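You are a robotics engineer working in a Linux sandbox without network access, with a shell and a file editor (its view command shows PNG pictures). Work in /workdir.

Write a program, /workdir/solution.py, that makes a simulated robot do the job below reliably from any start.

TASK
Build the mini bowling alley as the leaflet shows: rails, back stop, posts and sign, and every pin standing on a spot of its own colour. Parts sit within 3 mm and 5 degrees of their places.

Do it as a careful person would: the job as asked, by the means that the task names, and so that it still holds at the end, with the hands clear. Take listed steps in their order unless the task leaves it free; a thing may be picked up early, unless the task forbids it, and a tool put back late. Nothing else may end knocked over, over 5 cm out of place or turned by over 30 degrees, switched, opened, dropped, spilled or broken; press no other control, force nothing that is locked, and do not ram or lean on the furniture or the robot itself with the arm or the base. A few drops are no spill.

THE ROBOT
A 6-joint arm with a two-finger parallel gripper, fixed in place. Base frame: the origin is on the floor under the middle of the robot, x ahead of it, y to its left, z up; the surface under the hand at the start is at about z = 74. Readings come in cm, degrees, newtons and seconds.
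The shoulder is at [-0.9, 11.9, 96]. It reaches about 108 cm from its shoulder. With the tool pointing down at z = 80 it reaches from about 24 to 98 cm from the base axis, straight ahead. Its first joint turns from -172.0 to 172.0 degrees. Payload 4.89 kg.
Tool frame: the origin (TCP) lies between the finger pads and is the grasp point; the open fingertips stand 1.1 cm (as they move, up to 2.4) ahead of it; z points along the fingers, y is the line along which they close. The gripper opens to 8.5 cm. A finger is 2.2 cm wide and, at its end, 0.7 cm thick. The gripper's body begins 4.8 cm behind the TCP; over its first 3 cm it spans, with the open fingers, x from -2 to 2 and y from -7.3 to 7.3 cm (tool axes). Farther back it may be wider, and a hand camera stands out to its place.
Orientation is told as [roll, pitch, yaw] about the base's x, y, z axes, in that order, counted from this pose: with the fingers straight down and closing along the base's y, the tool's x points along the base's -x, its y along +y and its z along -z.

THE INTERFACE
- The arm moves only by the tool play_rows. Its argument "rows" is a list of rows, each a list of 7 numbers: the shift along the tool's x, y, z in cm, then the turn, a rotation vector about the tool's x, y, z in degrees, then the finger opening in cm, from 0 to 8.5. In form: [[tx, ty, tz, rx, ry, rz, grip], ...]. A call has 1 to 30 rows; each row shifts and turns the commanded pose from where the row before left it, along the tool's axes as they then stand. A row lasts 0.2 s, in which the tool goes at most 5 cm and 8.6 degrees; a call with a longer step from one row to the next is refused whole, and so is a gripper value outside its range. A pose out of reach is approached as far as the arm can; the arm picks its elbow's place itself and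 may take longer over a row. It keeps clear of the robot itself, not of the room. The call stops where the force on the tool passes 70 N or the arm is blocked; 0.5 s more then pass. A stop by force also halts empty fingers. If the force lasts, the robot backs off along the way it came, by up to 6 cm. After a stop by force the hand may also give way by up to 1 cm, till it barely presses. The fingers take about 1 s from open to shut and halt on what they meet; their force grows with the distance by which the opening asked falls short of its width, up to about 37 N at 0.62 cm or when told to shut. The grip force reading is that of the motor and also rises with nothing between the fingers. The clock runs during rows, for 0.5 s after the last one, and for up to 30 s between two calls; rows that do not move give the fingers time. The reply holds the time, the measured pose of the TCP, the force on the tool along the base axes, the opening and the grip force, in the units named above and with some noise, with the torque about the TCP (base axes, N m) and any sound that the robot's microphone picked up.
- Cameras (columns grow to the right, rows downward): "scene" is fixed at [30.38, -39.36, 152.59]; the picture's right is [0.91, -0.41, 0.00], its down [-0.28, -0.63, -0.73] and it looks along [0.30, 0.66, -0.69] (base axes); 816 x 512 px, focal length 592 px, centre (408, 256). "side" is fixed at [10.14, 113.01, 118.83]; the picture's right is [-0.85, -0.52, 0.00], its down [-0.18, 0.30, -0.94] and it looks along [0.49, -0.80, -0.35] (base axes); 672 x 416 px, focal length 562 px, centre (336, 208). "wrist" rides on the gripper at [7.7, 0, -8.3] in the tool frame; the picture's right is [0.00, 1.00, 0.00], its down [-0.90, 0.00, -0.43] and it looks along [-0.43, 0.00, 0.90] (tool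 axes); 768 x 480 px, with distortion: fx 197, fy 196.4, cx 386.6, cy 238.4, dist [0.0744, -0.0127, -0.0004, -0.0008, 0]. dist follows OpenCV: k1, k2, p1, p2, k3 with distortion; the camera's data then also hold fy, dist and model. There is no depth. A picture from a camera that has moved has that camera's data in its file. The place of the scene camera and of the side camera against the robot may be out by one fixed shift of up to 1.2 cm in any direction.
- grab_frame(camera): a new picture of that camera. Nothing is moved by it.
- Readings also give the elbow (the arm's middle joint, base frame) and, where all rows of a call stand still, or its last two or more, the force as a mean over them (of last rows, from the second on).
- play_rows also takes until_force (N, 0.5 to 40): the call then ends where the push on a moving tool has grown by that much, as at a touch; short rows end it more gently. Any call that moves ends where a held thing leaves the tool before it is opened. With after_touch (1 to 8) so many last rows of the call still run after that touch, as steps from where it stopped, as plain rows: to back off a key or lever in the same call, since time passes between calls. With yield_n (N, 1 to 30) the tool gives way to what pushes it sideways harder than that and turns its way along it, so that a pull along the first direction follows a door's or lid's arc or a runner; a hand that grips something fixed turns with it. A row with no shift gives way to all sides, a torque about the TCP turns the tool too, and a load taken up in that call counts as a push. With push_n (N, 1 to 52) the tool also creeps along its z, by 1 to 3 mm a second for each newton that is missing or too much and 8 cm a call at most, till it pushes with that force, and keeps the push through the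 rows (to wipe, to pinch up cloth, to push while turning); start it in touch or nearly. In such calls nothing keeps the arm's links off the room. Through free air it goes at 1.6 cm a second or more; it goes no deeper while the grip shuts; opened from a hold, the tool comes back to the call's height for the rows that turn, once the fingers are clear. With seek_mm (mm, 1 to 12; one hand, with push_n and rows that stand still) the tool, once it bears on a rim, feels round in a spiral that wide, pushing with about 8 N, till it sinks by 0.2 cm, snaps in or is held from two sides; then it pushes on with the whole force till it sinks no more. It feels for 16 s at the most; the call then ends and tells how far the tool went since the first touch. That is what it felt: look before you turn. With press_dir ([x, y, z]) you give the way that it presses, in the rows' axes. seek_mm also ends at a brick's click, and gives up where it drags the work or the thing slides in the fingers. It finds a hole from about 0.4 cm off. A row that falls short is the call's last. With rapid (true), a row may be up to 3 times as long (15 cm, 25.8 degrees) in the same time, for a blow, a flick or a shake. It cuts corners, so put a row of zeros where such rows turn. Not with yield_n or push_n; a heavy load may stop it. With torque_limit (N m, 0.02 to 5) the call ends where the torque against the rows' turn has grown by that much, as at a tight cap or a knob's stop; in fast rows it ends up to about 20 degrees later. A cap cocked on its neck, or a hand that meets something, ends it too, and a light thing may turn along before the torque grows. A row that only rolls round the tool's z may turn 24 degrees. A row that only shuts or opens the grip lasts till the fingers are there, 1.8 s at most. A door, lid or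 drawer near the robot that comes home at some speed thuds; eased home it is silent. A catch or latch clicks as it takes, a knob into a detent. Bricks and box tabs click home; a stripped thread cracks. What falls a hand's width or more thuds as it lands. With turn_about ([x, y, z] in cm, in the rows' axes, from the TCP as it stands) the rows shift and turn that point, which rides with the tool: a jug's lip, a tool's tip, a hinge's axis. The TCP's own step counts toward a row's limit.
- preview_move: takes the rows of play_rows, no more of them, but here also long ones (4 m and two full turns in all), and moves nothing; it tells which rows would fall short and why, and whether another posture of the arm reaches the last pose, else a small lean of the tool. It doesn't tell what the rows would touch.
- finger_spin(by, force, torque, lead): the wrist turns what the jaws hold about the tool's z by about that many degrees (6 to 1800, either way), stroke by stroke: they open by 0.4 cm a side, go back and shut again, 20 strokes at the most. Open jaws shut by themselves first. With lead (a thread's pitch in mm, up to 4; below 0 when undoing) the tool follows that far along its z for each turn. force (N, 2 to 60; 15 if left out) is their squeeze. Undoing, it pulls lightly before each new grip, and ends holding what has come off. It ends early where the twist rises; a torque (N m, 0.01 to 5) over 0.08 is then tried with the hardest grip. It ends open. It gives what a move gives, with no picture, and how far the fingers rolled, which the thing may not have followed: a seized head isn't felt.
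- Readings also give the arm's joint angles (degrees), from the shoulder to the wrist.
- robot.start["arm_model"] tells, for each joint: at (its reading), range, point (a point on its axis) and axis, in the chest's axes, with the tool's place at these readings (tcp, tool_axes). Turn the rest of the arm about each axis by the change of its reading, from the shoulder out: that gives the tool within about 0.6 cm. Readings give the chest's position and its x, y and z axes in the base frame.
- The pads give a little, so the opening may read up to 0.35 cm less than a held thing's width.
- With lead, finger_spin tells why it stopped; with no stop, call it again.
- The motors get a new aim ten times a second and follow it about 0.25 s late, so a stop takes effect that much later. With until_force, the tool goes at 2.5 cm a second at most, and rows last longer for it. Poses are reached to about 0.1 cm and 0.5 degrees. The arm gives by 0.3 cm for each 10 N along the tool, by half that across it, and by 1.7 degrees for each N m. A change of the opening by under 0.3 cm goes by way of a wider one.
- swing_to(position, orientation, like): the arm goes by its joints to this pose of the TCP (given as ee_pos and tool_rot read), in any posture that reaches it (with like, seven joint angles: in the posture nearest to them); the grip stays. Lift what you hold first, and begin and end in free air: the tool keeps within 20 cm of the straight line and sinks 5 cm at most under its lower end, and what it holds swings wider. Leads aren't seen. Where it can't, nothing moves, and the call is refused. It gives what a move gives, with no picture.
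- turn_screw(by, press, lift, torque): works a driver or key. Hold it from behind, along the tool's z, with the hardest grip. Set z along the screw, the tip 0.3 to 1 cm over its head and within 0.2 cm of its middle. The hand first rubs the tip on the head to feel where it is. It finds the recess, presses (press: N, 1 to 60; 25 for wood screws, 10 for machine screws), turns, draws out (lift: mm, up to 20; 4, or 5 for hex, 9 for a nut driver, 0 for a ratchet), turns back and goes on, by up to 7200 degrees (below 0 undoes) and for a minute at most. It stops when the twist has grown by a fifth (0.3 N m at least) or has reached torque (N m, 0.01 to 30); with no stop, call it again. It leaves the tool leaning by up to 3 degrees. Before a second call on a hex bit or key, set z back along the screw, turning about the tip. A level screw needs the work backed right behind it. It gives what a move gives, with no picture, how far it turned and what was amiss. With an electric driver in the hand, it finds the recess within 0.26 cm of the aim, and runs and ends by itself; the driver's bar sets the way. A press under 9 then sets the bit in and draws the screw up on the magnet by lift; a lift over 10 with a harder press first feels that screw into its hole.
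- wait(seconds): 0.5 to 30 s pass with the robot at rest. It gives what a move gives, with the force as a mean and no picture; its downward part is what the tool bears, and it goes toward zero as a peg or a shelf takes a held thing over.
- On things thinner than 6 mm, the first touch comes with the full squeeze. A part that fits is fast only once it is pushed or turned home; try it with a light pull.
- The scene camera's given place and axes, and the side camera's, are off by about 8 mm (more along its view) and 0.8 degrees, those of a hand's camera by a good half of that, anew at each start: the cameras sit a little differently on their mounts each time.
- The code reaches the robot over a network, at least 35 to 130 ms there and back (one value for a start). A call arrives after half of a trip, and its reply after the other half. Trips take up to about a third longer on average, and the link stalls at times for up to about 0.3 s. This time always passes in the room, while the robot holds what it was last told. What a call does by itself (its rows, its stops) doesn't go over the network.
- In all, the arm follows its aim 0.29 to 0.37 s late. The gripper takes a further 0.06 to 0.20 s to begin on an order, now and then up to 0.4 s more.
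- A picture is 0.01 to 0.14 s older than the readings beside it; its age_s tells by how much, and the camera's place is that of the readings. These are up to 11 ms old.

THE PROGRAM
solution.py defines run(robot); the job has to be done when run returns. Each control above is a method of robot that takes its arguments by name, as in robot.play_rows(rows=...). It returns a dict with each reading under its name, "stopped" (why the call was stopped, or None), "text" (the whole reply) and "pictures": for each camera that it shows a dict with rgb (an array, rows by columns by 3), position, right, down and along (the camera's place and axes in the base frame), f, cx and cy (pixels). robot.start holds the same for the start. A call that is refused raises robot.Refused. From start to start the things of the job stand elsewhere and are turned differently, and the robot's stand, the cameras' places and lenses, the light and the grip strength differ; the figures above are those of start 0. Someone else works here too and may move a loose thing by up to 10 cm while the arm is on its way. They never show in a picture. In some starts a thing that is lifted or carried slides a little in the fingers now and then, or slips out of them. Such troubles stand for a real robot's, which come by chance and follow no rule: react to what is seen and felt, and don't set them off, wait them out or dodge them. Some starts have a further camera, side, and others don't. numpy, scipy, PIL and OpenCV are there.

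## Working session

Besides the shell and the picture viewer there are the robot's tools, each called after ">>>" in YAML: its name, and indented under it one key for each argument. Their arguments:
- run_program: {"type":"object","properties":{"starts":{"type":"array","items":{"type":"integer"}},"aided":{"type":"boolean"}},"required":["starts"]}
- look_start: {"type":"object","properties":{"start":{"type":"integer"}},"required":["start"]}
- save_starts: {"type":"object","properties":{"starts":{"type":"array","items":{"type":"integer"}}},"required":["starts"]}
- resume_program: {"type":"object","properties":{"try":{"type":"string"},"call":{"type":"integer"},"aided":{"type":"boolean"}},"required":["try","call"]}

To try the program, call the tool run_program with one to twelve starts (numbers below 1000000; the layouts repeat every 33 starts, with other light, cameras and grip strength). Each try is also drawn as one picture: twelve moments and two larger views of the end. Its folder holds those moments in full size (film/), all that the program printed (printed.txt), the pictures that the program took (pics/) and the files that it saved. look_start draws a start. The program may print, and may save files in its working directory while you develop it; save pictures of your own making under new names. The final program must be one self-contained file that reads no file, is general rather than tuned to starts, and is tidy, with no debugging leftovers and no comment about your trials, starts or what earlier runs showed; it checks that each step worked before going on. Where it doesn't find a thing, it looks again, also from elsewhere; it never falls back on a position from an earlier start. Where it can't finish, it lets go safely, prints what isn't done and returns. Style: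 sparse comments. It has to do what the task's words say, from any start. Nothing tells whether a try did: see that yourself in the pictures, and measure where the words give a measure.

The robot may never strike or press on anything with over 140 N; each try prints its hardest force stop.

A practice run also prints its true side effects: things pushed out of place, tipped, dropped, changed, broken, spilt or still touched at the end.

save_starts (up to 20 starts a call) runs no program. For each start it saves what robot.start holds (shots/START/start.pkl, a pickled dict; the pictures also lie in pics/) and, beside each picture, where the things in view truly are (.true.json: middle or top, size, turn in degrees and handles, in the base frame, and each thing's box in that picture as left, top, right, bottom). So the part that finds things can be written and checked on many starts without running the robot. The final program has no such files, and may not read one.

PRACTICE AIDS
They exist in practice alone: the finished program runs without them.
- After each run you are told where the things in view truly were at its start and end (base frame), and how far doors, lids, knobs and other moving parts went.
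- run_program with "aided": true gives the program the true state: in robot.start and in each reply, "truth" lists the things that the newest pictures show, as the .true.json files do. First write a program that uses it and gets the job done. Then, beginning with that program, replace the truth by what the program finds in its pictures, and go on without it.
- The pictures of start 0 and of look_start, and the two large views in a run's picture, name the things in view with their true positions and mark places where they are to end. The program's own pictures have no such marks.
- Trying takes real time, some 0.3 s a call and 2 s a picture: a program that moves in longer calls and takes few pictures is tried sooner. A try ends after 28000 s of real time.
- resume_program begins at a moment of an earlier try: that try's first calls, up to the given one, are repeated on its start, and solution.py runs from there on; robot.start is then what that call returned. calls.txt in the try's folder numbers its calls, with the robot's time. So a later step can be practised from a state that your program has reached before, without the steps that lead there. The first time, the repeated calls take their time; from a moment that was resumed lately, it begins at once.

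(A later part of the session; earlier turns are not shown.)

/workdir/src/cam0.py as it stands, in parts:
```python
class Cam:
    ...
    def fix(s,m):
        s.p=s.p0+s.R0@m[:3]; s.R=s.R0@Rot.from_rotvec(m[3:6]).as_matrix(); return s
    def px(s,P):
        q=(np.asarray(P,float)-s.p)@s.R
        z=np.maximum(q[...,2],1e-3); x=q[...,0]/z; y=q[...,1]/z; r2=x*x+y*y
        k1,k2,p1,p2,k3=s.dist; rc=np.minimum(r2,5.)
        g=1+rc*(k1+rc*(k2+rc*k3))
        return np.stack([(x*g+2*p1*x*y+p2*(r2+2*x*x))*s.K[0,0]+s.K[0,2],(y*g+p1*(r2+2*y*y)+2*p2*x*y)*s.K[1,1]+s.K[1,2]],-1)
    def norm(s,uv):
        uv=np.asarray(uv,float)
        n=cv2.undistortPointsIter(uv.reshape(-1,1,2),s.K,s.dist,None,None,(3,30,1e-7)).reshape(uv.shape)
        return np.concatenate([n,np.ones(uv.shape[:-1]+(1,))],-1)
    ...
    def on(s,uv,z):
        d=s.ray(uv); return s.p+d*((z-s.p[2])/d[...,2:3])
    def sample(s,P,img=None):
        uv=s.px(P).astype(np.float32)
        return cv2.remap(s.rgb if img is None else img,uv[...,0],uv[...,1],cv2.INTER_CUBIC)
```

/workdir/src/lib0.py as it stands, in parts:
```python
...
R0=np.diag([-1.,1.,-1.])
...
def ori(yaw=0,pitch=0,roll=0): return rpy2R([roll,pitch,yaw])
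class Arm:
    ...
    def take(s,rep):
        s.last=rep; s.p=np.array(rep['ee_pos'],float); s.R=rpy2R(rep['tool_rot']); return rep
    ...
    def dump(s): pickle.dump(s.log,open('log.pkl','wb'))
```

```bash
cd /workdir; cat > ba2.py <<'E'
exec(open('src/lib0.py').read());exec(open('src/cam0.py').read())
from scipy.optimize import least_squares
import sys
L=pickle.load(open('runs/005_start0/log.pkl','rb'))
Ls=[l for l in L if l['tag'] in('cal','same','board')]
cams=[Cam(l['pic']) for l in Ls]
M=[]
for l,c in zip(Ls,cams): M.append(np.r_[l['R'].T@(c.p0-l['p']),Rot.from_matrix(l['R'].T@c.R0).as_euler('xyz',degrees=True)])
M=np.array(M);print(M.mean(0),M.std(0)); Mm=M.mean(0)
def grid(x0,x1,y0,y1,z,st):
    X,Y=np.meshgrid(np.arange(x0,x1,st),np.arange(y0,y1,st)); return np.stack([X,Y,0*X+z],-1)
SP=np.array([(4.5*(j-r/2),3.897*(3-r)) for r in range(4) for j in range(r+1)])
def spots(v): 
    c,s=np.cos(v[3]),np.sin(v[3]); return np.c_[SP@np.array([[c,s],[-s,c]])+v[:2],np.full(10,v[2])]
def measure(c,P):
    out=[]
    t=np.linspace(0,2*np.pi,48,endpoint=False); rr=np.linspace(1.1,2.15,43)
    for j,p in enumerate(P):
        p=p.copy()
        for it in range(2):
            G=p+np.stack([np.outer(np.cos(t),rr),np.outer(np.sin(t),rr),np.zeros((48,43))],-1)
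            uv=c.px(G)
            if uv[...,0].min()<3 or uv[...,0].max()>764 or uv[...,1].min()<3 or uv[...,1].max()>265: break
            f=c.sample(G).astype(float)
            a,b=f[:,:6].mean(1,keepdims=True),f[:,-6:].mean(1,keepdims=True)
            w=((f-b)*(a-b)).sum(-1)/((a-b)**2).sum(-1)
            rad=rr[0]+(w.sum(1)-0.5)*(rr[1]-rr[0])
            A=np.c_[np.cos(t),np.sin(t),np.ones(48)]; x=np.linalg.lstsq(A,rad,rcond=None)[0]
            p[:2]+=x[:2]
        else: out.append((j,c.px(p),x[2],np.std(A@x-rad)))
    return out
for mode in ('cam','tool'):
  if mode=='tool':
    for l,c in zip(Ls,cams): c.p0=l['p']+l['R']@Mm[:3]; c.R0=l['R']@Rot.from_euler('xyz',Mm[3:],degrees=True).as_matrix()
  v=np.r_[np.load('mount4.npy'),57.3,13.13,75.8,0]
  for it in range(2):
    for c in cams:c.fix(v[:6])
    obs=[measure(c,spots(v[6:])) for c in cams]
    def res(v):
        P=spots(v[6:]);o=[]
        for c,ob in zip(cams,obs):
            if ob: c.fix(v[:6]); o.append((c.px(P[[k[0] for k in ob]])-[k[1] for k in ob]).ravel())
        return np.concatenate(o)
    r=least_squares(res,v,loss='soft_l1',f_scale=0.3); v=r.x
  print(mode,np.round(v[:3],3),np.round(np.degrees(v[3:6]),3),np.round(v[6:9],3),np.degrees(v[9]),np.std(r.fun))
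  print('rad',np.mean([k[2] for ob in obs for k in ob]),np.mean([k[3] for ob in obs for k in ob]))
  P=spots(v[6:])
  for l,c,ob in zip(Ls,cams,obs):
    if len(ob)>=8:
        c.fix(v[:6]); e=c.on(np.array([k[1] for k in ob]),v[8])-P[[k[0] for k in ob]]
        print(l['tag'],len(ob),np.round(e.mean(0)[:2],3),np.round(e.std(0)[:2],3),end=' | ')
  print()
  if mode=='cam': np.save('cal5.npy',v)
E
python3 ba2.py
```

```text
[ 7.69604136e+00 -4.57225610e-03 -8.26552485e+00 -2.54938399e+01
 -3.72255610e-03  8.99456833e+01] [0.03920945 0.03012706 0.0177153  0.08640251 0.06403594 0.03106955]
cam [0.022 0.449 0.052] [-0.094  0.357 -0.02 ] [57.324 13.123 76.303] 0.13509102759914535 0.14291453716769348
rad 1.6479804752730722 0.010616572076360176
same 8 [-0.003  0.001] [0.008 0.007] | same 8 [-0.007  0.002] [0.008 0.006] | same 8 [-0.006  0.002] [0.008 0.006] | cal 10 [-0.011 -0.006] [0.01  0.007] | cal 10 [0.008 0.003] [0.008 0.006] | cal 9 [-0.005  0.004] [0.011 0.004] | cal 9 [-0.005 -0.005] [0.01  0.005] | cal 10 [ 0.024 -0.009] [0.009 0.008] | cal 10 [-0.006  0.015] [0.008 0.005] | cal 10 [-0.014  0.008] [0.009 0.002] | cal 10 [-0.011 -0.   ] [0.009 0.004] | cal 10 [-0.008 -0.014] [0.011 0.002] | cal 10 [ 0.007 -0.002] [0.013 0.002] | cal 9 [ 0.002 -0.019] [0.012 0.006] | cal 9 [ 0.007 -0.026] [0.008 0.004] | cal 10 [-0.014  0.011] [0.011 0.003] | cal 9 [-0.002  0.004] [0.008 0.004] | board 9 [0.018 0.01 ] [0.008 0.005] | board 9 [0.018 0.011] [0.008 0.005] | board 9 [0.003 0.011] [0.007 0.006] | board 9 [0.002 0.011] [0.008 0.006] | board 9 [ 0.004 -0.036] [0.007 0.003] | board 9 [-0.01  -0.001] [0.007 0.007] | board 9 [0.015 0.005] [0.008 0.005] | 
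tool [0.021 0.486 0.049] [-0.025  0.362  0.021] [57.395 13.13  76.325] 0.10173592405476861 0.1399284688658806
rad 1.6470577188168603 0.010658104635881592
same 8 [0.003 0.002] [0.008 0.006] | same 8 [0.006 0.002] [0.007 0.006] | same 8 [0.009 0.002] [0.008 0.006] | cal 10 [-0.016  0.023] [0.01  0.006] | cal 10 [-0.003 -0.01 ] [0.01  0.005] | cal 9 [ 0.005 -0.003] [0.009 0.006] | cal 9 [ 0.    -0.018] [0.01  0.002] | cal 10 [-0.003 -0.011] [0.008 0.006] | cal 10 [-0.011  0.   ] [0.008 0.004] | cal 10 [ 0.018 -0.021] [0.009 0.002] | cal 10 [-0.014  0.007] [0.008 0.003] | cal 10 [ 0.007 -0.006] [0.01  0.003] | cal 10 [0.011 0.01 ] [0.009 0.006] | cal 9 [-0.002 -0.011] [0.009 0.003] | cal 9 [0.009 0.019] [0.007 0.003] | cal 10 [-0.014 -0.005] [0.012 0.003] | cal 9 [-0.004  0.001] [0.008 0.006] | board 9 [-0.016  0.012] [0.01  0.002] | board 9 [-0.007  0.003] [0.01  0.002] | board 9 [-0.004 -0.003] [0.009 0.004] | board 9 [-0.006 -0.003] [0.01  0.004] | board 9 [0.009 0.001] [0.007 0.006] | board 9 [0.011 0.003] [0.007 0.007] | board 9 [0.031 0.009] [0.009 0.004] | 
```

```bash
cd /workdir; cat > or1.py <<'E'
exec(open('src/lib0.py').read());exec(open('src/cam0.py').read())
L=pickle.load(open('runs/005_start0/log.pkl','rb'))
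v=np.load('cal5.npy')
def C(tag): return [Cam(l['pic'],v[:6]) for l in L if l['tag']==tag]
def ortho(c,o,u,w,ur,wr,sc=60,lab=True):
    U,W=np.meshgrid(np.arange(ur[0],ur[1],1/sc),np.arange(wr[1],wr[0],-1/sc))
    P=np.array(o)+U[...,None]*np.array(u)+W[...,None]*np.array(w)
    im=np.ascontiguousarray(c.sample(P)[...,::-1])
    for a in np.arange(np.ceil(ur[0]),ur[1]):
        x=int(round((a-ur[0])*sc)); cv2.line(im,(x,0),(x,8),(0,255,255)); cv2.putText(im,'%d'%a,(x+2,20),0,0.4,(0,255,255))
        for b in np.arange(np.ceil(wr[0]),wr[1]): cv2.drawMarker(im,(x,int(round((wr[1]-b)*sc))),(0,255,0),0,5)
    for b in np.arange(np.ceil(wr[0]),wr[1]):
        y=int(round((wr[1]-b)*sc)); cv2.putText(im,'%d'%b,(2,y+4),0,0.4,(0,255,255))
    return im
if __name__=='__main__':
    B=C('board');z=v[8]
    X,Y,Z=np.eye(3)
    r1=[ortho(B[0],[0,0,z],X,Y,(45,52.5),(2.5,10.5)),ortho(B[4],[0,0,z],X,Y,(62,69.5),(2.5,10.5)),ortho(B[1],[0,0,z],X,Y,(45,52.5),(40,48)),ortho(B[3],[0,0,z],X,Y,(62,69.5),(40,48))]
    R=C('rail')
    r2=[ortho(R[0],[71.65,0,0],Y,Z,(5.5,20.5),(74,82)),ortho(R[4],[71.65,0,0],Y,Z,(31.5,46.5),(74,82))]
    K=C('back'); g=lambda i:(255*(i/255.)**0.5).astype(np.uint8)
    r3=[g(ortho(K[0],[0,-0.35,0],X,Z,(52.5,67.5),(74,84))),g(ortho(K[2],[0,-0.35,0],X,Z,(62.5,77.5),(74,84)))]
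    cv2.imwrite('v/a.png',np.vstack([np.hstack(r) for r in (r1,r2,r3)]))
E
python3 or1.py
```

```text
(no output)
```

View /workdir/v/a.png

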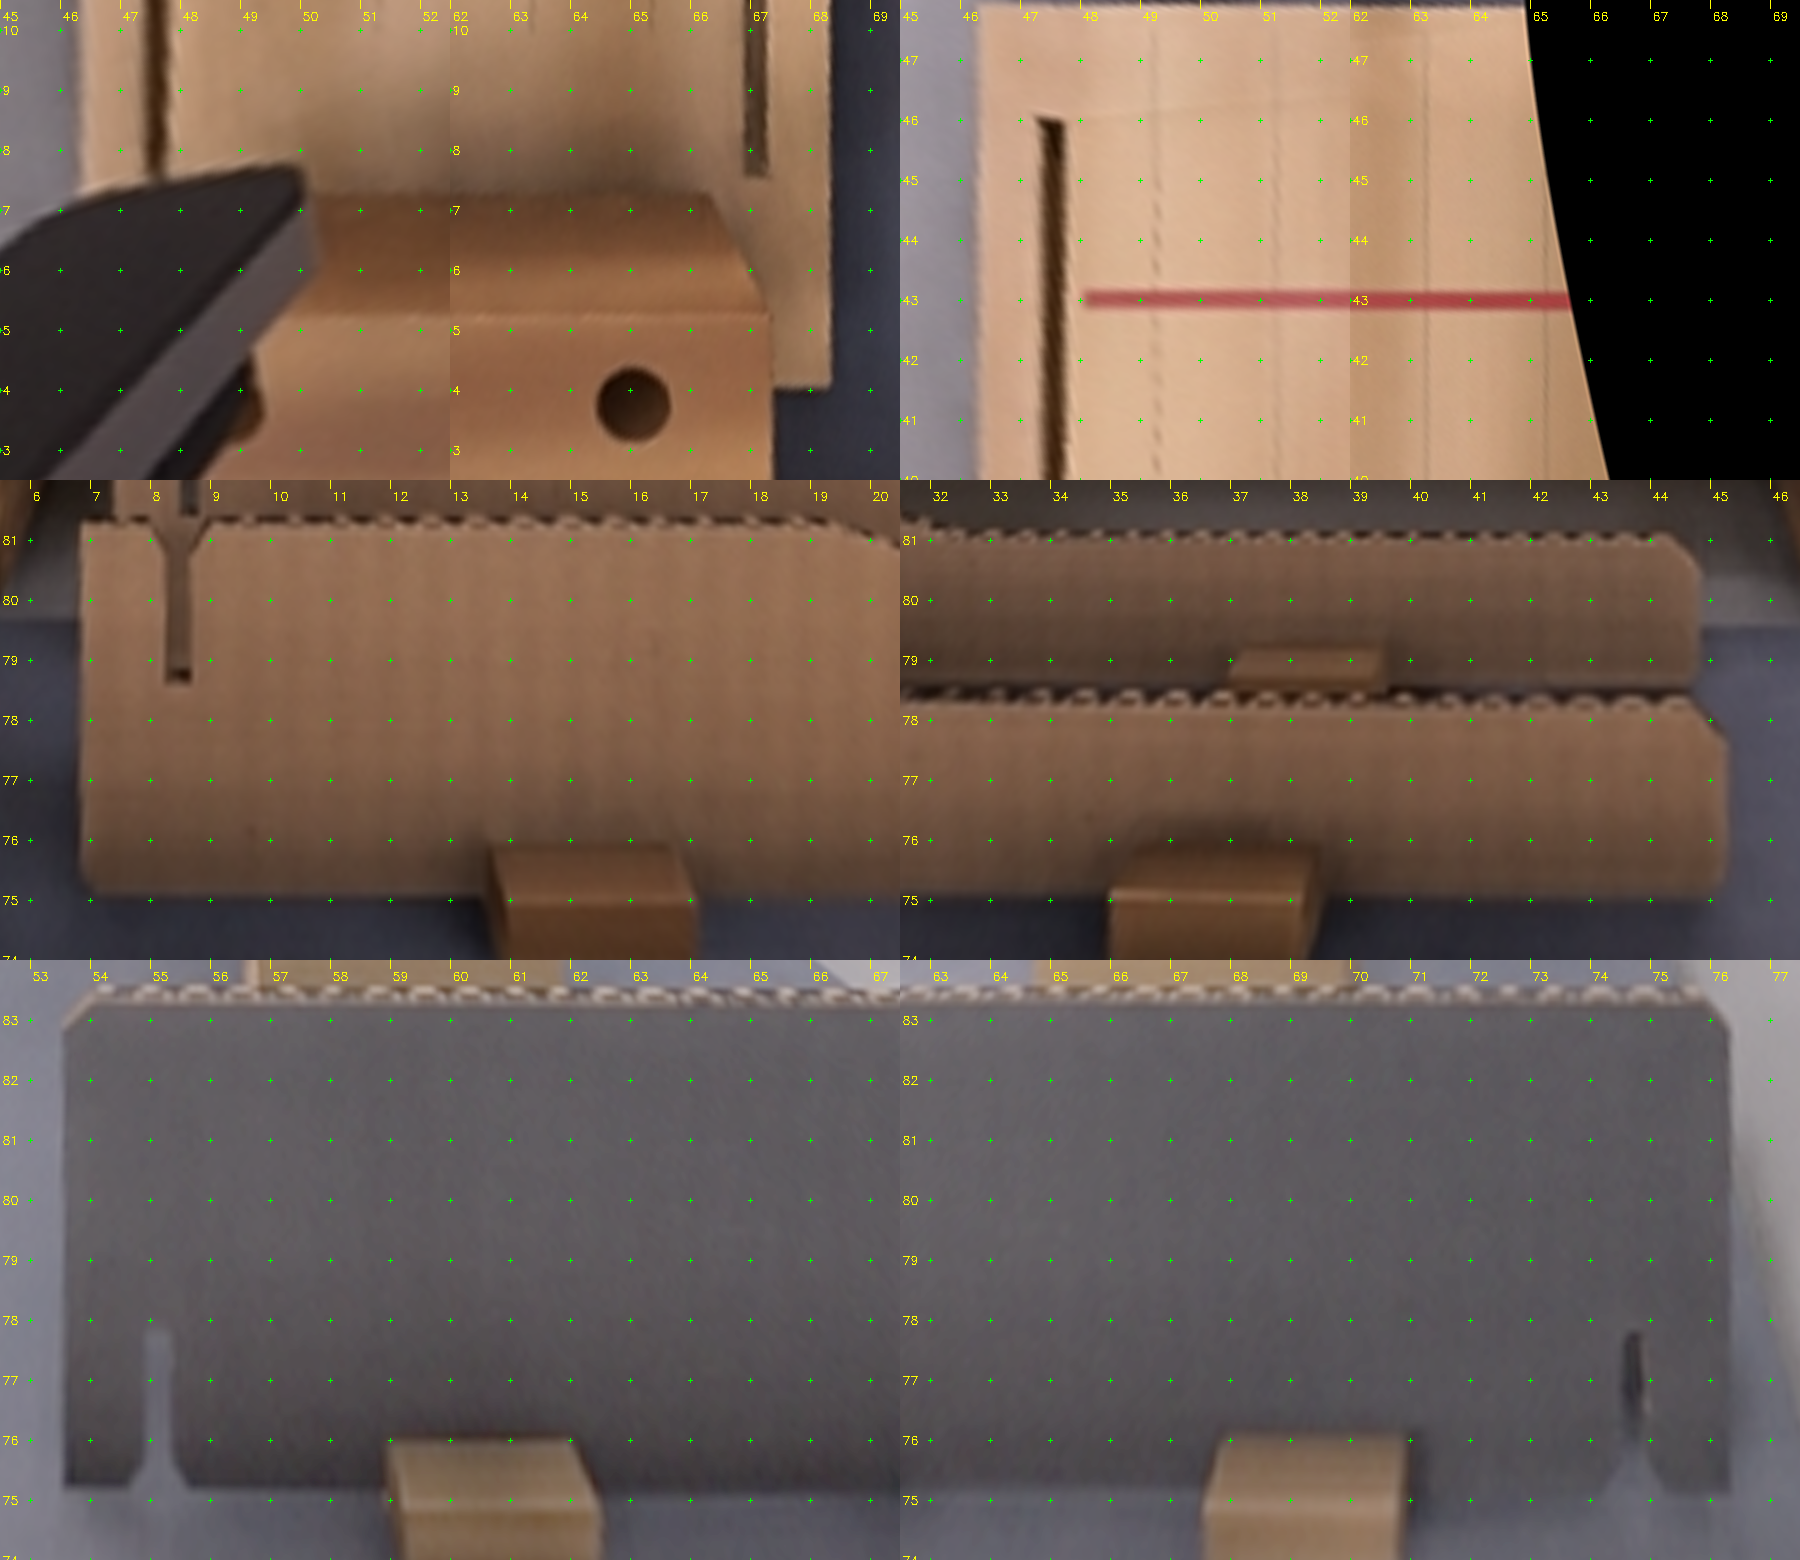

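```bash
cd /workdir
cat > src/e3.py <<'E'
def run(robot):
    a=Arm(robot)
    cp,cR=a.p.copy(),a.R.copy()
    out=[]
    def cmd(p,R,tag,step=3.0,turn=7.0,extra=0):
        nonlocal cp,cR
        a.p,a.R=cp,cR
        rows=a.rows([(p,R)],step,turn)+[[0,0,0,0,0,0,a.grip]]*extra
        a.take(robot.play_rows(rows=rows)); cp,cR=np.array(p,float),R
        out.append((tag,cp,cR,a.p,a.R,a.last['joint angles'],a.last['tool_rot']))
    cmd([55,20,92],ori(),'long')
    for d in np.arange(0,1.6,0.07): cmd([55,20,92],ori(d),'yaw')
    cmd([55,20,92],ori(90),'long')
    for d in np.arange(0,1.6,0.07): cmd([55,20,92],ori(90+d),'yaw')
    for d in np.arange(0,1.2,0.07): cmd([55,20,92],ori(90,d),'pitch')
    for d in np.arange(0,1.0,0.025): cmd([55+d,20,92],ori(90),'x')
    rng=np.random.default_rng(0)
    for i in range(30): cmd(np.array([55,20,92])+rng.uniform(-1,1,3),ori(90+rng.uniform(-3,3),rng.uniform(-3,3),rng.uniform(-3,3)),'rand')
    for i in range(20): cmd(np.array([55,20,92])+rng.uniform(-.003,.003,3),ori(90),'tiny')
    pickle.dump(out,open('out.pkl','wb'))
E
cat src/lib0.py src/e3.py > solution.py
```

```text
(no output)
```

>>> run_program:
  starts: [0]
  aided: true

```text
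start 0: the program ran to its end; ended at 150 s after 156 calls; force stops 0; side effects: none; picture: runs/006_start0/film.png
truly, at the start (base frame, cm): side rail middle [71.8, 26.0, 78.2], turned -90.0 degrees; side rail middle [76.0, 26.0, 78.2], turned -90.0 degrees; back stop middle [65.0, -0.5, 79.3], turned 0.0 degrees; dowel post middle [60.0, -12.5, 81.6], turned -90.0 degrees; dowel post middle [66.0, -12.5, 81.6], turned -90.0 degrees; strike sign middle [67.3, -4.2, 77.6], turned 6.0 degrees; red bottle pin middle [48.0, 53.3, 79.1], turned -6.0 degrees; yellow bottle pin middle [62.5, 74.8, 78.2], turned -15.0 degrees; yellow bottle pin middle [55.8, 65.5, 79.1], turned -90.0 degrees; green bottle pin middle [60.5, 52.5, 79.1], turned 59.0 degrees; green bottle pin middle [74.0, 54.4, 79.1], turned 80.0 degrees; green bottle pin middle [85.1, 59.3, 78.2], turned 179.0 degrees; blue bottle pin middle [41.3, 69.2, 78.2], turned -18.0 degrees; blue bottle pin middle [49.1, 64.3, 79.1], turned 152.0 degrees; blue bottle pin middle [84.1, 54.1, 78.2], turned 52.0 degrees; blue bottle pin middle [57.2, 57.9, 79.1], turned -145.0 degrees
truly, at the end (base frame, cm): side rail middle [71.8, 26.0, 78.2], turned -90.0 degrees; side rail middle [76.0, 26.0, 78.2], turned -90.0 degrees; back stop middle [65.0, -0.5, 79.3], turned 0.0 degrees; dowel post middle [60.0, -12.5, 81.6], turned -90.0 degrees; dowel post middle [66.0, -12.5, 81.6], turned -90.0 degrees; strike sign middle [67.3, -4.2, 77.6], turned 6.0 degrees; red bottle pin middle [48.0, 53.3, 79.1], turned -6.0 degrees; yellow bottle pin middle [62.5, 74.8, 78.2], turned -15.0 degrees; yellow bottle pin middle [55.8, 65.5, 79.1], turned -90.0 degrees; green bottle pin middle [60.5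, 52.5, 79.1], turned 59.0 degrees; green bottle pin middle [74.0, 54.4, 79.1], turned 80.0 degrees; green bottle pin middle [85.1, 59.3, 78.2], turned 179.0 degrees; blue bottle pin middle [41.3, 69.2, 78.2], turned -18.0 degrees; blue bottle pin middle [49.1, 64.3, 79.1], turned 152.0 degrees; blue bottle pin middle [84.1, 54.1, 78.2], turned 52.0 degrees; blue bottle pin middle [57.2, 57.9, 79.1], turned -145.0 degrees
```

```bash
cd /workdir; python3 -c "
import pickle,numpy as np
exec(open('src/lib0.py').read())
np.set_printoptions(suppress=True,linewidth=200)
o=pickle.load(open('runs/006_start0/out.pkl','rb'))
eu=lambda R:Rot.from_matrix(R@R0).as_euler('xyz',degrees=True)
print('yaw',[(round(float(eu(x[2])[2]),2),x[6][2]) for x in o if x[0]=='yaw'])
print('pitch',[(round(float(eu(x[2])[1]),2),x[6][1]) for x in o if x[0]=='pitch'])
for t in ('yaw','x','tiny'):
  print(t); print((np.array([x[3]-[55,20,92] for x in o if x[0]==t]).T*100).round().astype(int)[:,:40])
for x in [x for x in o if x[0]=='rand'][:12]: print(np.round(x[3]-x[1],2),np.round(eu(x[2]),2),x[6])
"
```

```text
yaw [(0.0, 0.0), (0.07, 0.0), (0.14, 0.0), (0.21, 0.0), (0.28, 0.0), (0.35, 0.5), (0.42, 0.5), (0.49, 0.5), (0.56, 0.5), (0.63, 0.5), (0.7, 0.5), (0.77, 0.5), (0.84, 1.0), (0.91, 1.0), (0.98, 1.0), (1.05, 1.0), (1.12, 1.0), (1.19, 1.0), (1.26, 1.0), (1.33, 1.0), (1.4, 1.5), (1.47, 1.5), (1.54, 1.5), (90.0, 89.9), (90.07, 89.9), (90.14, 89.9), (90.21, 89.9), (90.28, 89.9), (90.35, 90.4), (90.42, 90.4), (90.49, 90.4), (90.56, 90.4), (90.63, 90.4), (90.7, 90.4), (90.77, 90.4), (90.84, 90.9), (90.91, 90.9), (90.98, 90.9), (91.05, 90.9), (91.12, 90.9), (91.19, 90.9), (91.26, 90.9), (91.33, 91.4), (91.4, 91.4), (91.47, 91.4), (91.54, 91.4)]
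pitch [(0.0, -0.1), (0.07, -0.1), (0.14, -0.1), (0.21, -0.1), (0.28, -0.1), (0.35, 0.4), (0.42, 0.4), (0.49, 0.4), (0.56, 0.4), (0.63, 0.6), (0.7, 0.6), (0.77, 0.6), (0.84, 1.0), (0.91, 1.0), (0.98, 1.0), (1.05, 1.0), (1.12, 1.0), (1.19, 1.0)]
yaw
[[  8   8   3   3   3   3   3   3   3   3   3 -10 -10   5  -3  -3  -3   4   4  -4   0   1   5   4   4   4   4   5   5   5   5   5   5  16  15  16  16   5   5   6]
 [  4   4  -6  -6  -6  -6  -6  -6  -6  -6  -6 -10  -9  -3   3   3   3  -1  -1   4 -13 -12   0  -3  -3  -3  -3  -2  -2  -2  -3  -3  -3  -6  -6  -6  -6  -1   0  -1]
 [ -1  -1   0  -1  -1   0   0   0   0   0   0   0   1  -1   1   1   1   3   4   3  10  10  11   2   1   1   1  -7  -7  -7   2   2   2   4   4   5   4   3  13   5]]
x
[[  5   5   5  14  15  14  14  14  14  14  22  22  33  33  33  34  35  35  40  36  50  50  44  44  46  63  63  62  62  76  76  76  74  74  74  74  74  77  77  86]
 [  0  -1  -1  -5  -4  -5  -5  -5  -5  -5 -10 -10 -13 -13 -13  -2  -2  -2   7  -3   4   4  -5  -4  -7 -13 -13 -14 -14  -7  -7  -7  -7  -7  -7  -7  -7   1   1  -2]
 [ -3  -3  -3   7   7  -3  -3  -3  -3  -3  -4  -4  -1   0  -1   0   9   8   8  -2  -3  -1  -1  -2   8  10  -3   9   8   8   9   9  -2  -1  -1  -1  -1  -4  -3   9]]
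tiny
[[ -5  -5  -5  -5  -5  -5  -5  -5  -5  -5  -5  -5  -5  -5  -5  -5  -5  -5  -5  -5]
 [-21 -16 -16 -16 -16 -16 -16 -16 -16 -16 -16 -16 -16 -16 -16 -16 -16 -16 -16 -16]
 [  6   6   6   6   6   6   6   6   6   6   6   6   6   6   6   6   6   6   6   6]]
[-0.19 -0.09  0.06] [ 2.48  1.88 87.1 ] [2.6, 1.8, 87.2]
[-0.11 -0.02  0.05] [-2.98  1.9  92.61] [-3.1, 2.1, 92.6]
[-0.11 -0.12  0.22] [ 0.25  2.18 88.05] [0.3, 2.2, 88.0]
[-0.15 -0.04  0.06] [ 0.88  1.02 87.75] [0.9, 1.0, 87.6]
[-0.01 -0.01  0.03] [ 0.9   1.11 92.89] [0.9, 0.9, 92.8]
[-0.11  0.08  0.08] [-1.14  0.15 91.33] [-1.1, 0.3, 91.3]
[-0.11  0.03  0.11] [-1.07  0.43 89.15] [-1.2, 0.3, 89.3]
[-0.1   0.04  0.11] [ 0.74 -1.64 92.34] [0.7, -1.7, 92.3]
[-0.1   0.    0.16] [-2.65  2.26 88.44] [-2.9, 2.3, 88.4]
[-0.15  0.16  0.15] [-2.69 -1.62 91.78] [-2.8, -1.7, 91.8]
[-0.16  0.18  0.18] [ 1.03 -1.21 90.48] [0.9, -1.1, 90.5]
[-0.07  0.07  0.16] [ 2.56  0.77 87.63] [2.5, 1.1, 87.8]
```

```bash
cd /workdir; cat > src/lib1.py <<'E'
import numpy as np, pickle, cv2
from scipy.spatial.transform import Rotation as Rot
np.set_printoptions(suppress=True,linewidth=200,precision=2)
R0=np.diag([-1.,1.,-1.])
def rpy2R(a): return Rot.from_euler('xyz',a,degrees=True).as_matrix()@R0
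def ori(yaw=0,pitch=0,roll=0): return rpy2R([roll,pitch,yaw])
def rot(ax,deg): return Rot.from_rotvec(np.radians(deg)*np.array(ax,float)).as_matrix()
class Arm:
    def __init__(s,robot):
        s.r=robot; s.take(robot.start); s.grip=s.last['opening'] if s.last['opening']<8.4 else 8.5; s.log=[]; s.cp,s.cR=s.p.copy(),s.R.copy()
    def take(s,rep):
        s.last=rep; s.p=np.array(rep['ee_pos'],float); s.R=rpy2R(rep['tool_rot']); return rep
    def rows(s,way,step=3.0,turn=7.0,grip=None):
        if grip is not None: s.grip=grip
        p,R=s.cp,s.cR; rows=[]
        for q,Q in way:
            q=np.array(q,float); Q=R if Q is None else Q
            rv=Rot.from_matrix(R.T@Q).as_rotvec()
            n=int(max(1,np.ceil(np.linalg.norm(q-p)/step),np.ceil(np.degrees(np.linalg.norm(rv))/turn)))
            for i in range(n):
                Ri=R@Rot.from_rotvec(rv*i/n).as_matrix()
                rows.append([*map(float,Ri.T@(q-p)/n),*map(float,np.degrees(rv)/n),float(s.grip)])
            p,R=q,Q
        s.cp,s.cR=p,R
        return rows
    def path(s,way,step=3.0,turn=7.0,grip=None,still=0,**kw):
        rows=s.rows(way,step,turn,grip)+[[0,0,0,0,0,0,float(s.grip)]]*still
        for i in range(0,len(rows),30):
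            rep=s.take(s.r.play_rows(rows=rows[i:i+30],**kw))
            if rep['stopped']: s.cp,s.cR=s.p.copy(),s.R.copy(); break
        return rep
    def go(s,p,R=None,**kw): return s.path([(p,R)],**kw)
    def hand(s,g): return s.go(s.cp,None,grip=g)
    def show(s,tag=''):
        r=s.last
        print(tag,r['ee_pos'],r['tool_rot'],'F',r['ft_force'],'T',r['wrist_torque'],'op',r['opening'],r['gripper_force'],(r['stopped'] or '')[:30],r.get('sound',''))
    def snap(s,tag,cam='wrist'):
        rep=s.r.grab_frame(camera=cam)
        s.log.append(dict(tag=tag,cam=cam,pic=rep['pictures'][cam],p=s.p,R=s.R,op=s.last['opening'],rep={k:v for k,v in rep.items() if k!='pictures'}))
        return rep
    def truth(s,name):
        print('   truth',[(t['centre'],t['yaw'],t['tilt'],t['foot_top_z']) for t in s.last['truth'] if name in t['name']])
    def dump(s): pickle.dump(s.log,open('log.pkl','wb'))
E
cat > src/e4.py <<'E'
def run(robot):
    a=Arm(robot); R=ori(90)
    a.go([71.8,25,90],R,grip=2.5); a.snap('above')
    a.go([71.8,25,79.3],step=2); a.show('down'); a.snap('down')
    a.hand(0); a.show('shut'); a.snap('shut')
    a.go([71.8,25,80.3],step=0.3); a.show('lift'); a.truth('rail')
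    a.go([71.8,25,84],step=1); a.show('lift'); a.snap('held'); a.snap('held','scene'); a.snap('held','side')
    a.go([67.1,25.8,82]); a.show('over'); a.truth('rail'); a.snap('over')
    first=True
    for dx in (0.5,0.3,0.2,0.1,0,-0.1,-0.2,-0.3):
        a.go([67.1+dx,25.8,81.0]); a.show('at %.2f'%dx)
        r=a.go([67.1+dx,25.8,79.2],step=0.1,until_force=4); a.show('  touch'); a.truth('rail')
        if first: print(r['text']); first=False
        a.go([a.cp[0],a.cp[1],81.0],R,step=0.5)
    a.dump()
E
cat src/lib1.py src/e4.py > solution.py
```

```text
(no output)
```

>>> run_program:
  starts: [0]
  aided: true

```text
start 0: the program ran to its end; ended at 51 s after 37 calls; force stops 0; side effects: bl rail0 is still touched; picture: runs/007_start0/film.png
truly, at the start (base frame, cm): side rail middle [71.8, 26.0, 78.2], turned -90.0 degrees; side rail middle [76.0, 26.0, 78.2], turned -90.0 degrees; back stop middle [65.0, -0.5, 79.3], turned 0.0 degrees; dowel post middle [60.0, -12.5, 81.6], turned -90.0 degrees; dowel post middle [66.0, -12.5, 81.6], turned -90.0 degrees; strike sign middle [67.3, -4.2, 77.6], turned 6.0 degrees; red bottle pin middle [48.0, 53.3, 79.1], turned -6.0 degrees; yellow bottle pin middle [62.5, 74.8, 78.2], turned -15.0 degrees; yellow bottle pin middle [55.8, 65.5, 79.1], turned -90.0 degrees; green bottle pin middle [60.5, 52.5, 79.1], turned 59.0 degrees; green bottle pin middle [74.0, 54.4, 79.1], turned 80.0 degrees; green bottle pin middle [85.1, 59.3, 78.2], turned 179.0 degrees; blue bottle pin middle [41.3, 69.2, 78.2], turned -18.0 degrees; blue bottle pin middle [49.1, 64.3, 79.1], turned 152.0 degrees; blue bottle pin middle [84.1, 54.1, 78.2], turned 52.0 degrees; blue bottle pin middle [57.2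, 57.9, 79.1], turned -145.0 degrees
truly, at the end (base frame, cm): side rail middle [66.8, 26.8, 80.1], turned -90.0 degrees; side rail middle [76.0, 26.0, 78.2], turned -90.0 degrees; back stop middle [65.0, -0.5, 79.3], turned 0.0 degrees; dowel post middle [60.0, -12.5, 81.6], turned -90.0 degrees; dowel post middle [66.0, -12.5, 81.6], turned -90.0 degrees; strike sign middle [67.3, -4.2, 77.6], turned 6.0 degrees; red bottle pin middle [48.0, 53.3, 79.1], turned -6.0 degrees; yellow bottle pin middle [62.5, 74.8, 78.2], turned -15.0 degrees; yellow bottle pin middle [55.8, 65.5, 79.1], turned -90.0 degrees; green bottle pin middle [60.5, 52.5, 79.1], turned 59.0 degrees; green bottle pin middle [74.0, 54.4, 79.1], turned 80.0 degrees; green bottle pin middle [85.1, 59.3, 78.2], turned 179.0 degrees; blue bottle pin middle [41.3, 69.2, 78.2], turned -18.0 degrees; blue bottle pin middle [49.1, 64.3, 79.1], turned 152.0 degrees; blue bottle pin middle [84.1, 54.1, 78.2], turned 52.0 degrees; blue bottle pin middle [57.2, 57.9, 79.1], turned -145.0 degrees
on the tool changed by as much as was asked; the commanded pose now lies on the row's line, as far along as the tool got
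at 0.30 [67.34, 25.8, 80.94] [0.1, 0.0, 90.0] F [-0.4, 0.3, -0.2] T [-0.03, -0.01, 0.01] op 0.29 31.6  
  touch [67.37, 25.85, 80.29] [0.1, 0.0, 90.0] F [0.3, -0.4, 0.4] T [-0.09, 0.02, 0.03] op 0.29 32.0 stopped in row 11: the force o 
   truth [([67.4, 26.8, 79.3], -90.0, 0, [76.3, 82.4]), ([76.0, 26.0, 78.2], -90.0, 0, [75.2, 81.3])]
at 0.20 [67.29, 25.68, 81.01] [0.1, 0.0, 90.0] F [-0.4, 0.0, -1.0] T [-0.02, 0.04, 0.02] op 0.29 31.9  
  touch [67.23, 25.78, 79.8] [0.1, 0.0, 90.0] F [-0.1, -0.3, -0.2] T [0.03, 0.04, -0.01] op 0.29 31.3 stopped in row 13: the force o 
   truth [([67.2, 26.8, 78.9], -90.0, 0, [75.8, 81.9]), ([76.0, 26.0, 78.2], -90.0, 0, [75.2, 81.3])]
at 0.10 [67.25, 25.76, 81.13] [-0.4, -0.3, 90.0] F [-0.7, 0.1, 0.7] T [0.01, -0.05, 0.0] op 0.29 31.8  
  touch [67.34, 25.7, 80.25] [-0.3, -0.2, 89.9] F [-0.8, -0.5, 0.1] T [-0.05, 0.02, -0.04] op 0.29 32.0 stopped in row 11: the force o 
   truth [([67.4, 26.7, 79.3], -90.0, 0, [76.2, 82.4]), ([76.0, 26.0, 78.2], -90.0, 0, [75.2, 81.3])]
at 0.00 [67.08, 25.87, 81.06] [-0.2, 0.2, 90.0] F [0.3, 0.3, -0.3] T [0.01, -0.01, 0.0] op 0.29 32.2  
  touch [66.97, 25.89, 80.28] [-0.2, 0.0, 90.0] F [-0.7, -0.5, 0.9] T [0.1, 0.0, -0.01] op 0.29 32.1 stopped in row 10: the force o 
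   truth [([67.0, 26.9, 79.3], -90.0, 0, [76.3, 82.4]), ([76.0, 26.0, 78.2], -90.0, 0, [75.2, 81.3])]
at -0.10 [67.03, 25.77, 80.99] [0.3, 0.0, 90.0] F [0.1, -0.9, -0.6] T [-0.02, -0.03, 0.0] op 0.29 32.3  
  touch [67.01, 25.87, 80.28] [0.3, 0.0, 90.0] F [0.6, -0.3, 0.6] T [0.04, 0.04, 0.01] op 0.29 32.5 stopped in row 11: the force o 
   truth [([67.0, 26.9, 79.3], -90.0, 0, [76.3, 82.4]), ([76.0, 26.0, 78.2], -90.0, 0, [75.2, 81.3])]
at -0.20 [66.95, 25.79, 80.97] [-0.2, 0.2, 90.0] F [-0.7, -0.1, 0.0] T [0.02, 0.01, 0.0] op 0.29 31.8  
  touch [67.04, 25.66, 80.27] [-0.2, 0.0, 90.0] F [0.1, 0.2, 0.7] T [0.08, -0.03, 0.04] op 0.29 31.6 stopped in row 11: the force o 
   truth [([67.0, 26.7, 79.3], -90.0, 0, [76.3, 82.4]), ([76.0, 26.0, 78.2], -90.0, 0, [75.2, 81.3])]
at -0.30 [66.65, 25.83, 80.98] [0.2, 0.0, 90.0] F [0.2, 0.4, -0.5] T [-0.02, -0.01, -0.01] op 0.29 32.5  
  touch [66.7, 25.79, 80.27] [0.3, 0.0, 90.0] F [0.8, -0.3, 0.3] T [-0.13, -0.01, -0.01] op 0.29 31.9 stopped in row 9: the force on 
   truth [([66.7, 26.8, 79.3], -90.0, 0, [76.3, 82.4]), ([76.0, 26.0, 78.2], -90.0, 0, [75.2, 81.3])]
```

```bash
cd /workdir; head -32 runs/007_start0/printed.txt | cut -c1-250
```

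```text
down [71.76, 25.03, 79.17] [0.3, 0.1, 90.0] F [1.1, -0.4, 0.1] T [-0.02, -0.02, -0.04] op 2.49 0.0  
shut [71.79, 25.02, 79.18] [0.2, 0.0, 90.0] F [1.2, -0.6, 0.2] T [0.03, -0.02, -0.01] op 0.29 31.8  
lift [71.81, 25.05, 80.21] [0.1, 0.0, 90.0] F [0.6, -0.1, -0.4] T [0.0, 0.02, 0.01] op 0.29 31.8  
   truth [([71.8, 26.0, 79.3], -90.0, 0, [76.2, 82.3]), ([76.0, 26.0, 78.2], -90.0, 0, [75.2, 81.3])]
lift [71.82, 24.93, 83.99] [0.1, 0.0, 90.0] F [-0.2, 0.1, -0.4] T [0.01, 0.0, -0.02] op 0.29 32.1  
over [67.0, 25.66, 81.9] [0.0, 0.0, 90.0] F [0.0, 0.7, -0.7] T [-0.04, 0.02, -0.02] op 0.29 31.7  
   truth [([67.0, 26.7, 81.0], -90.0, 0, [77.9, 84.0]), ([76.0, 26.0, 78.2], -90.0, 0, [75.2, 81.3])]
at 0.50 [67.59, 25.71, 80.96] [0.1, 0.0, 90.0] F [-0.7, 0.1, 0.1] T [0.01, 0.02, -0.01] op 0.29 32.0  
  touch [67.65, 25.76, 80.3] [0.1, 0.1, 90.0] F [0.0, -0.9, 1.9] T [0.18, -0.02, 0.04] op 0.29 32.1 stopped in row 10: the force o 
   truth [([67.6, 26.8, 79.3], -90.0, 0, [76.3, 82.4]), ([76.0, 26.0, 78.2], -90.0, 0, [75.2, 81.3])]
time: 15.7
ee_pos: [67.65, 25.76, 80.3]
tool_rot: [0.1, 0.1, 90.0]
ft_force: [0.0, -0.9, 1.9]
wrist_torque: [0.18, -0.02, 0.04]
opening: 0.29
gripper_force: 32.1
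joint angles: [11.1, 37.1, 0.0, 93.3, 130.3, 90.0, -78.9]
elbow: [31.19, 5.76, 129.78]
joints allow a turn about the tool's z of: [250.0, -90.0]
chest position: [-0.02, 0.02, 96.0]
chest axes: [[1.0, 0.0, 0.0], [0.0, 1.0, 0.0], [0.0, 0.0, 1.0]]
stopped in row 10: the force on the tool changed by as much as was asked; the commanded pose now lies on the row's line, as far along as the tool got
at 0.30 [67.34, 25.8, 80.94] [0.1, 0.0, 90.0] F [-0.4, 0.3, -0.2] T [-0.03, -0.01, 0.01] op 0.29 31.6  
  touch [67.37, 25.85, 80.29] [0.1, 0.0, 90.0] F [0.3, -0.4, 0.4] T [-0.09, 0.02, 0.03] op 0.29 32.0 stopped in row 11: the force o 
   truth [([67.4, 26.8, 79.3], -90.0, 0, [76.3, 82.4]), ([76.0, 26.0, 78.2], -90.0, 0, [75.2, 81.3])]
at 0.20 [67.29, 25.68, 81.01] [0.1, 0.0, 90.0] F [-0.4, 0.0, -1.0] T [-0.02, 0.04, 0.02] op 0.29 31.9  
  touch [67.23, 25.78, 79.8] [0.1, 0.0, 90.0] F [-0.1, -0.3, -0.2] T [0.03, 0.04, -0.01] op 0.29 31.3 stopped in row 13: the force o 
   truth [([67.2, 26.8, 78.9], -90.0, 0, [75.8, 81.9]), ([76.0, 26.0, 78.2], -90.0, 0, [75.2, 81.3])]
at 0.10 [67.25, 25.76, 81.13] [-0.4, -0.3, 90.0] F [-0.7, 0.1, 0.7] T [0.01, -0.05, 0.0] op 0.29 31.8  
  touch [67.34, 25.7, 80.25] [-0.3, -0.2, 89.9] F [-0.8, -0.5, 0.1] T [-0.05, 0.02, -0.04] op 0.29 32.0 stopped in row 11: the force o 
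   truth [([67.4, 26.7, 79.3], -90.0, 0, [76.2, 82.4]), ([76.0, 26.0, 78.2], -90.0, 0, [75.2, 81.3])]
```

```bash
cd /workdir
head -14 runs/007_start0/calls.txt | tr '\n' ';'
cat > src/e5.py <<'E'
def run(robot):
    a=Arm(robot); R=ori(90); a.grip=0
    a.show('begin')
    def sweep(dx,dy,dyaw,mode):
        print('==',dx,dy,dyaw,mode)
        a.go([67.2+dx,25.8+dy,81.0],ori(90+dyaw))
        r=a.go([67.2+dx,25.8+dy,79.2],step=0.1,until_force=3); a.show('  touch')
        if mode=='seek':
            r=a.take(robot.play_rows(rows=[[0,0,0,0,0,0,0]]*5,push_n=10,seek_mm=4)); a.show('  seek'); print('    ',r['text'].split('\n')[-1])
        else:
            rows=[[0,0,0,0,0,0,0]]*2+[[0,.05,0,0,0,0,0]]*6+[[0,-.05,0,0,0,0,0]]*12+[[0,.05,0,0,0,0,0]]*6+[[0,0,0,0,0,0,0]]*3
            r=a.take(robot.play_rows(rows=rows,push_n=5)); a.show('  sweep')
        a.truth('rail'); a.cp=a.p.copy(); a.cR=a.R.copy()
        r=a.go([a.cp[0],a.cp[1],81.0],step=0.2,until_force=6); a.show('  up')
        if r['stopped']: a.go([a.cp[0],a.cp[1],81.0],step=0.2); a.show('  up2'); a.truth('rail')
    for mode in ('seek','sweep'):
        sweep(0.2,0,0,mode)
        sweep(0.2,0,0.5,mode)
        sweep(-0.2,0.15,-1,mode)
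        sweep(0.0,-0.3,0,mode)
    a.dump()
E
cat src/lib1.py src/e5.py > solution.py
```

```text
1 3.5 s play_rows;2 3.6 s grab_frame;3 5.6 s play_rows;4 5.7 s grab_frame;5 7.2 s play_rows;6 7.4 s grab_frame;7 8.9 s play_rows;8 10.4 s play_rows;9 10.6 s grab_frame;10 10.7 s grab_frame;11 10.8 s grab_frame;12 12.0 s play_rows;13 12.1 s grab_frame;14 13.1 s play_rows;
```

>>> resume_program:
  try: "007_start0"
  call: 12
  aided: true

```text
start 0: the program ran to its end; ended at 115 s after 32 calls; force stops 0; side effects: bl rail0 is still touched; picture: runs/008_start0/film.png
truly, at the start (base frame, cm): side rail middle [71.8, 26.0, 78.2], turned -90.0 degrees; side rail middle [76.0, 26.0, 78.2], turned -90.0 degrees; back stop middle [65.0, -0.5, 79.3], turned 0.0 degrees; dowel post middle [60.0, -12.5, 81.6], turned -90.0 degrees; dowel post middle [66.0, -12.5, 81.6], turned -90.0 degrees; strike sign middle [67.3, -4.2, 77.6], turned 6.0 degrees; red bottle pin middle [48.0, 53.3, 79.1], turned -6.0 degrees; yellow bottle pin middle [62.5, 74.8, 78.2], turned -15.0 degrees; yellow bottle pin middle [55.8, 65.5, 79.1], turned -90.0 degrees; green bottle pin middle [60.5, 52.5, 79.1], turned 59.0 degrees; green bottle pin middle [74.0, 54.4, 79.1], turned 80.0 degrees; green bottle pin middle [85.1, 59.3, 78.2], turned 179.0 degrees; blue bottle pin middle [41.3, 69.2, 78.2], turned -18.0 degrees; blue bottle pin middle [49.1, 64.3, 79.1], turned 152.0 degrees; blue bottle pin middle [84.1, 54.1, 78.2], turned 52.0 degrees; blue bottle pin middle [57.2, 57.9, 79.1], turned -145.0 degrees
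truly, at the end (base frame, cm): side rail middle [67.2, 26.4, 79.9], turned -90.0 degrees; side rail middle [76.0, 26.0, 78.2], turned -90.0 degrees; back stop middle [65.0, -0.5, 79.3], turned 0.0 degrees; dowel post middle [60.0, -12.5, 81.6], turned -90.0 degrees; dowel post middle [66.0, -12.5, 81.6], turned -90.0 degrees; strike sign middle [67.3, -4.2, 77.6], turned 6.0 degrees; red bottle pin middle [48.0, 53.3, 79.1], turned -6.0 degrees; yellow bottle pin middle [62.5, 74.8, 78.2], turned -15.0 degrees; yellow bottle pin middle [55.8, 65.5, 79.1], turned -90.0 degrees; green bottle pin middle [60.5, 52.5, 79.1], turned 59.0 degrees; green bottle pin middle [74.0, 54.4, 79.1], turned 80.0 degrees; green bottle pin middle [85.1, 59.3, 78.2], turned 179.0 degrees; blue bottle pin middle [41.3, 69.2, 78.2], turned -18.0 degrees; blue bottle pin middle [49.1, 64.3, 79.1], turned 152.0 degrees; blue bottle pin middle [84.1, 54.1, 78.2], turned 52.0 degrees; blue bottle pin middle [57.2, 57.9, 79.1], turned -145.0 degrees
 F [1.2, 0.2, 0.0] T [0.02, 0.0, 0.07] op 0.29 31.7  
== 0.0 -0.3 0 seek
  touch [67.27, 25.42, 80.09] [0.0, 0.1, 90.1] F [-1.0, -0.4, 0.2] T [0.01, 0.04, 0.04] op 0.29 31.6 stopped in row 11: the force o 
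  seek [67.02, 25.66, 79.35] [-1.3, -0.3, 89.8] F [-0.2, -0.5, 1.1] T [-0.05, -0.01, -0.01] op 0.29 31.5 stopped in row 5: it sank and  
     stopped in row 5: it sank and bears again, or is held from two sides; the commanded pose is now the measured one
   truth [([67.0, 26.7, 78.4], -90.0, 1, [75.4, 81.5]), ([76.0, 26.0, 78.2], -90.0, 0, [75.2, 81.3])]
  up [66.92, 25.66, 80.97] [-1.3, -0.3, 89.8] F [0.0, -0.3, 0.2] T [0.02, 0.01, 0.05] op 0.29 31.9  
== 0.2 0 0 sweep
  touch [67.39, 25.9, 80.28] [0.0, -0.2, 89.8] F [0.0, 0.0, 1.0] T [0.22, 0.0, -0.01] op 0.29 31.2 stopped in row 11: the force o 
  sweep [67.33, 25.77, 79.65] [0.0, -0.1, 89.9] F [-0.9, -0.7, 5.8] T [0.2, 0.0, 0.04] op 0.29 32.1  
   truth [([67.3, 26.8, 78.8], -90.0, 1, [75.4, 82.2]), ([76.0, 26.0, 78.2], -90.0, 0, [75.2, 81.3])]
  up [67.24, 25.79, 80.87] [0.0, 0.2, 89.8] F [0.3, -0.1, -0.7] T [-0.01, -0.02, 0.0] op 0.29 31.3  
== 0.2 0 0.5 sweep
  touch [67.39, 25.94, 80.29] [0.0, 0.8, 90.7] F [0.3, -0.1, 2.6] T [-0.27, -0.03, 0.01] op 0.29 31.7 stopped in row 9: the force on 
  sweep [67.42, 25.91, 80.22] [0.0, 0.8, 90.6] F [-0.3, -0.3, 4.0] T [-0.36, -0.01, 0.02] op 0.29 32.1  
   truth [([67.4, 26.9, 79.3], -89.0, 0, [76.3, 82.4]), ([76.0, 26.0, 78.2], -90.0, 0, [75.2, 81.3])]
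  up [67.3, 25.99, 80.69] [0.2, 0.0, 90.6] F [0.1, 0.3, -0.5] T [-0.03, 0.02, -0.02] op 0.29 31.7  
== -0.2 0.15 -1 sweep
  touch [66.93, 25.87, 80.58] [0.0, -0.4, 89.0] F [0.4, -0.7, -0.6] T [0.01, -0.01, 0.04] op 0.29 31.7 stopped in row 5: the force on 
  sweep [66.98, 25.87, 80.24] [-0.2, -0.2, 89.0] F [1.0, -0.8, 4.4] T [-0.43, -0.01, 0.03] op 0.29 31.9  
   truth [([67.0, 26.9, 79.3], -91.0, 0, [76.3, 82.4]), ([76.0, 26.0, 78.2], -90.0, 0, [75.2, 81.3])]
  up [66.95, 25.85, 80.8] [0.1, -0.9, 89.0] F [-0.6, 0.0, -0.2] T [0.02, -0.02, -0.02] op 0.29 32.2  
== 0.0 -0.3 0 sweep
  touch [67.2, 25.51, 80.13] [0.2, -0.4, 90.2] F [0.8, 0.5, -0.4] T [0.03, -0.04, 0.07] op 0.29 31.4 stopped in row 8: the force on 
  sweep [67.22, 25.49, 79.34] [0.3, -0.5, 90.1] F [-1.3, -0.2, 5.6] T [0.04, 0.03, 0.03] op 0.29 31.1  
   truth [([67.2, 26.5, 78.4], -90.0, 0, [75.4, 81.5]), ([76.0, 26.0, 78.2], -90.0, 0, [75.2, 81.3])]
  up [67.24, 25.4, 80.76] [0.3, -0.4, 90.0] F [0.3, -0.9, 0.8] T [0.0, 0.0, 0.02] op 0.29 32.4
```

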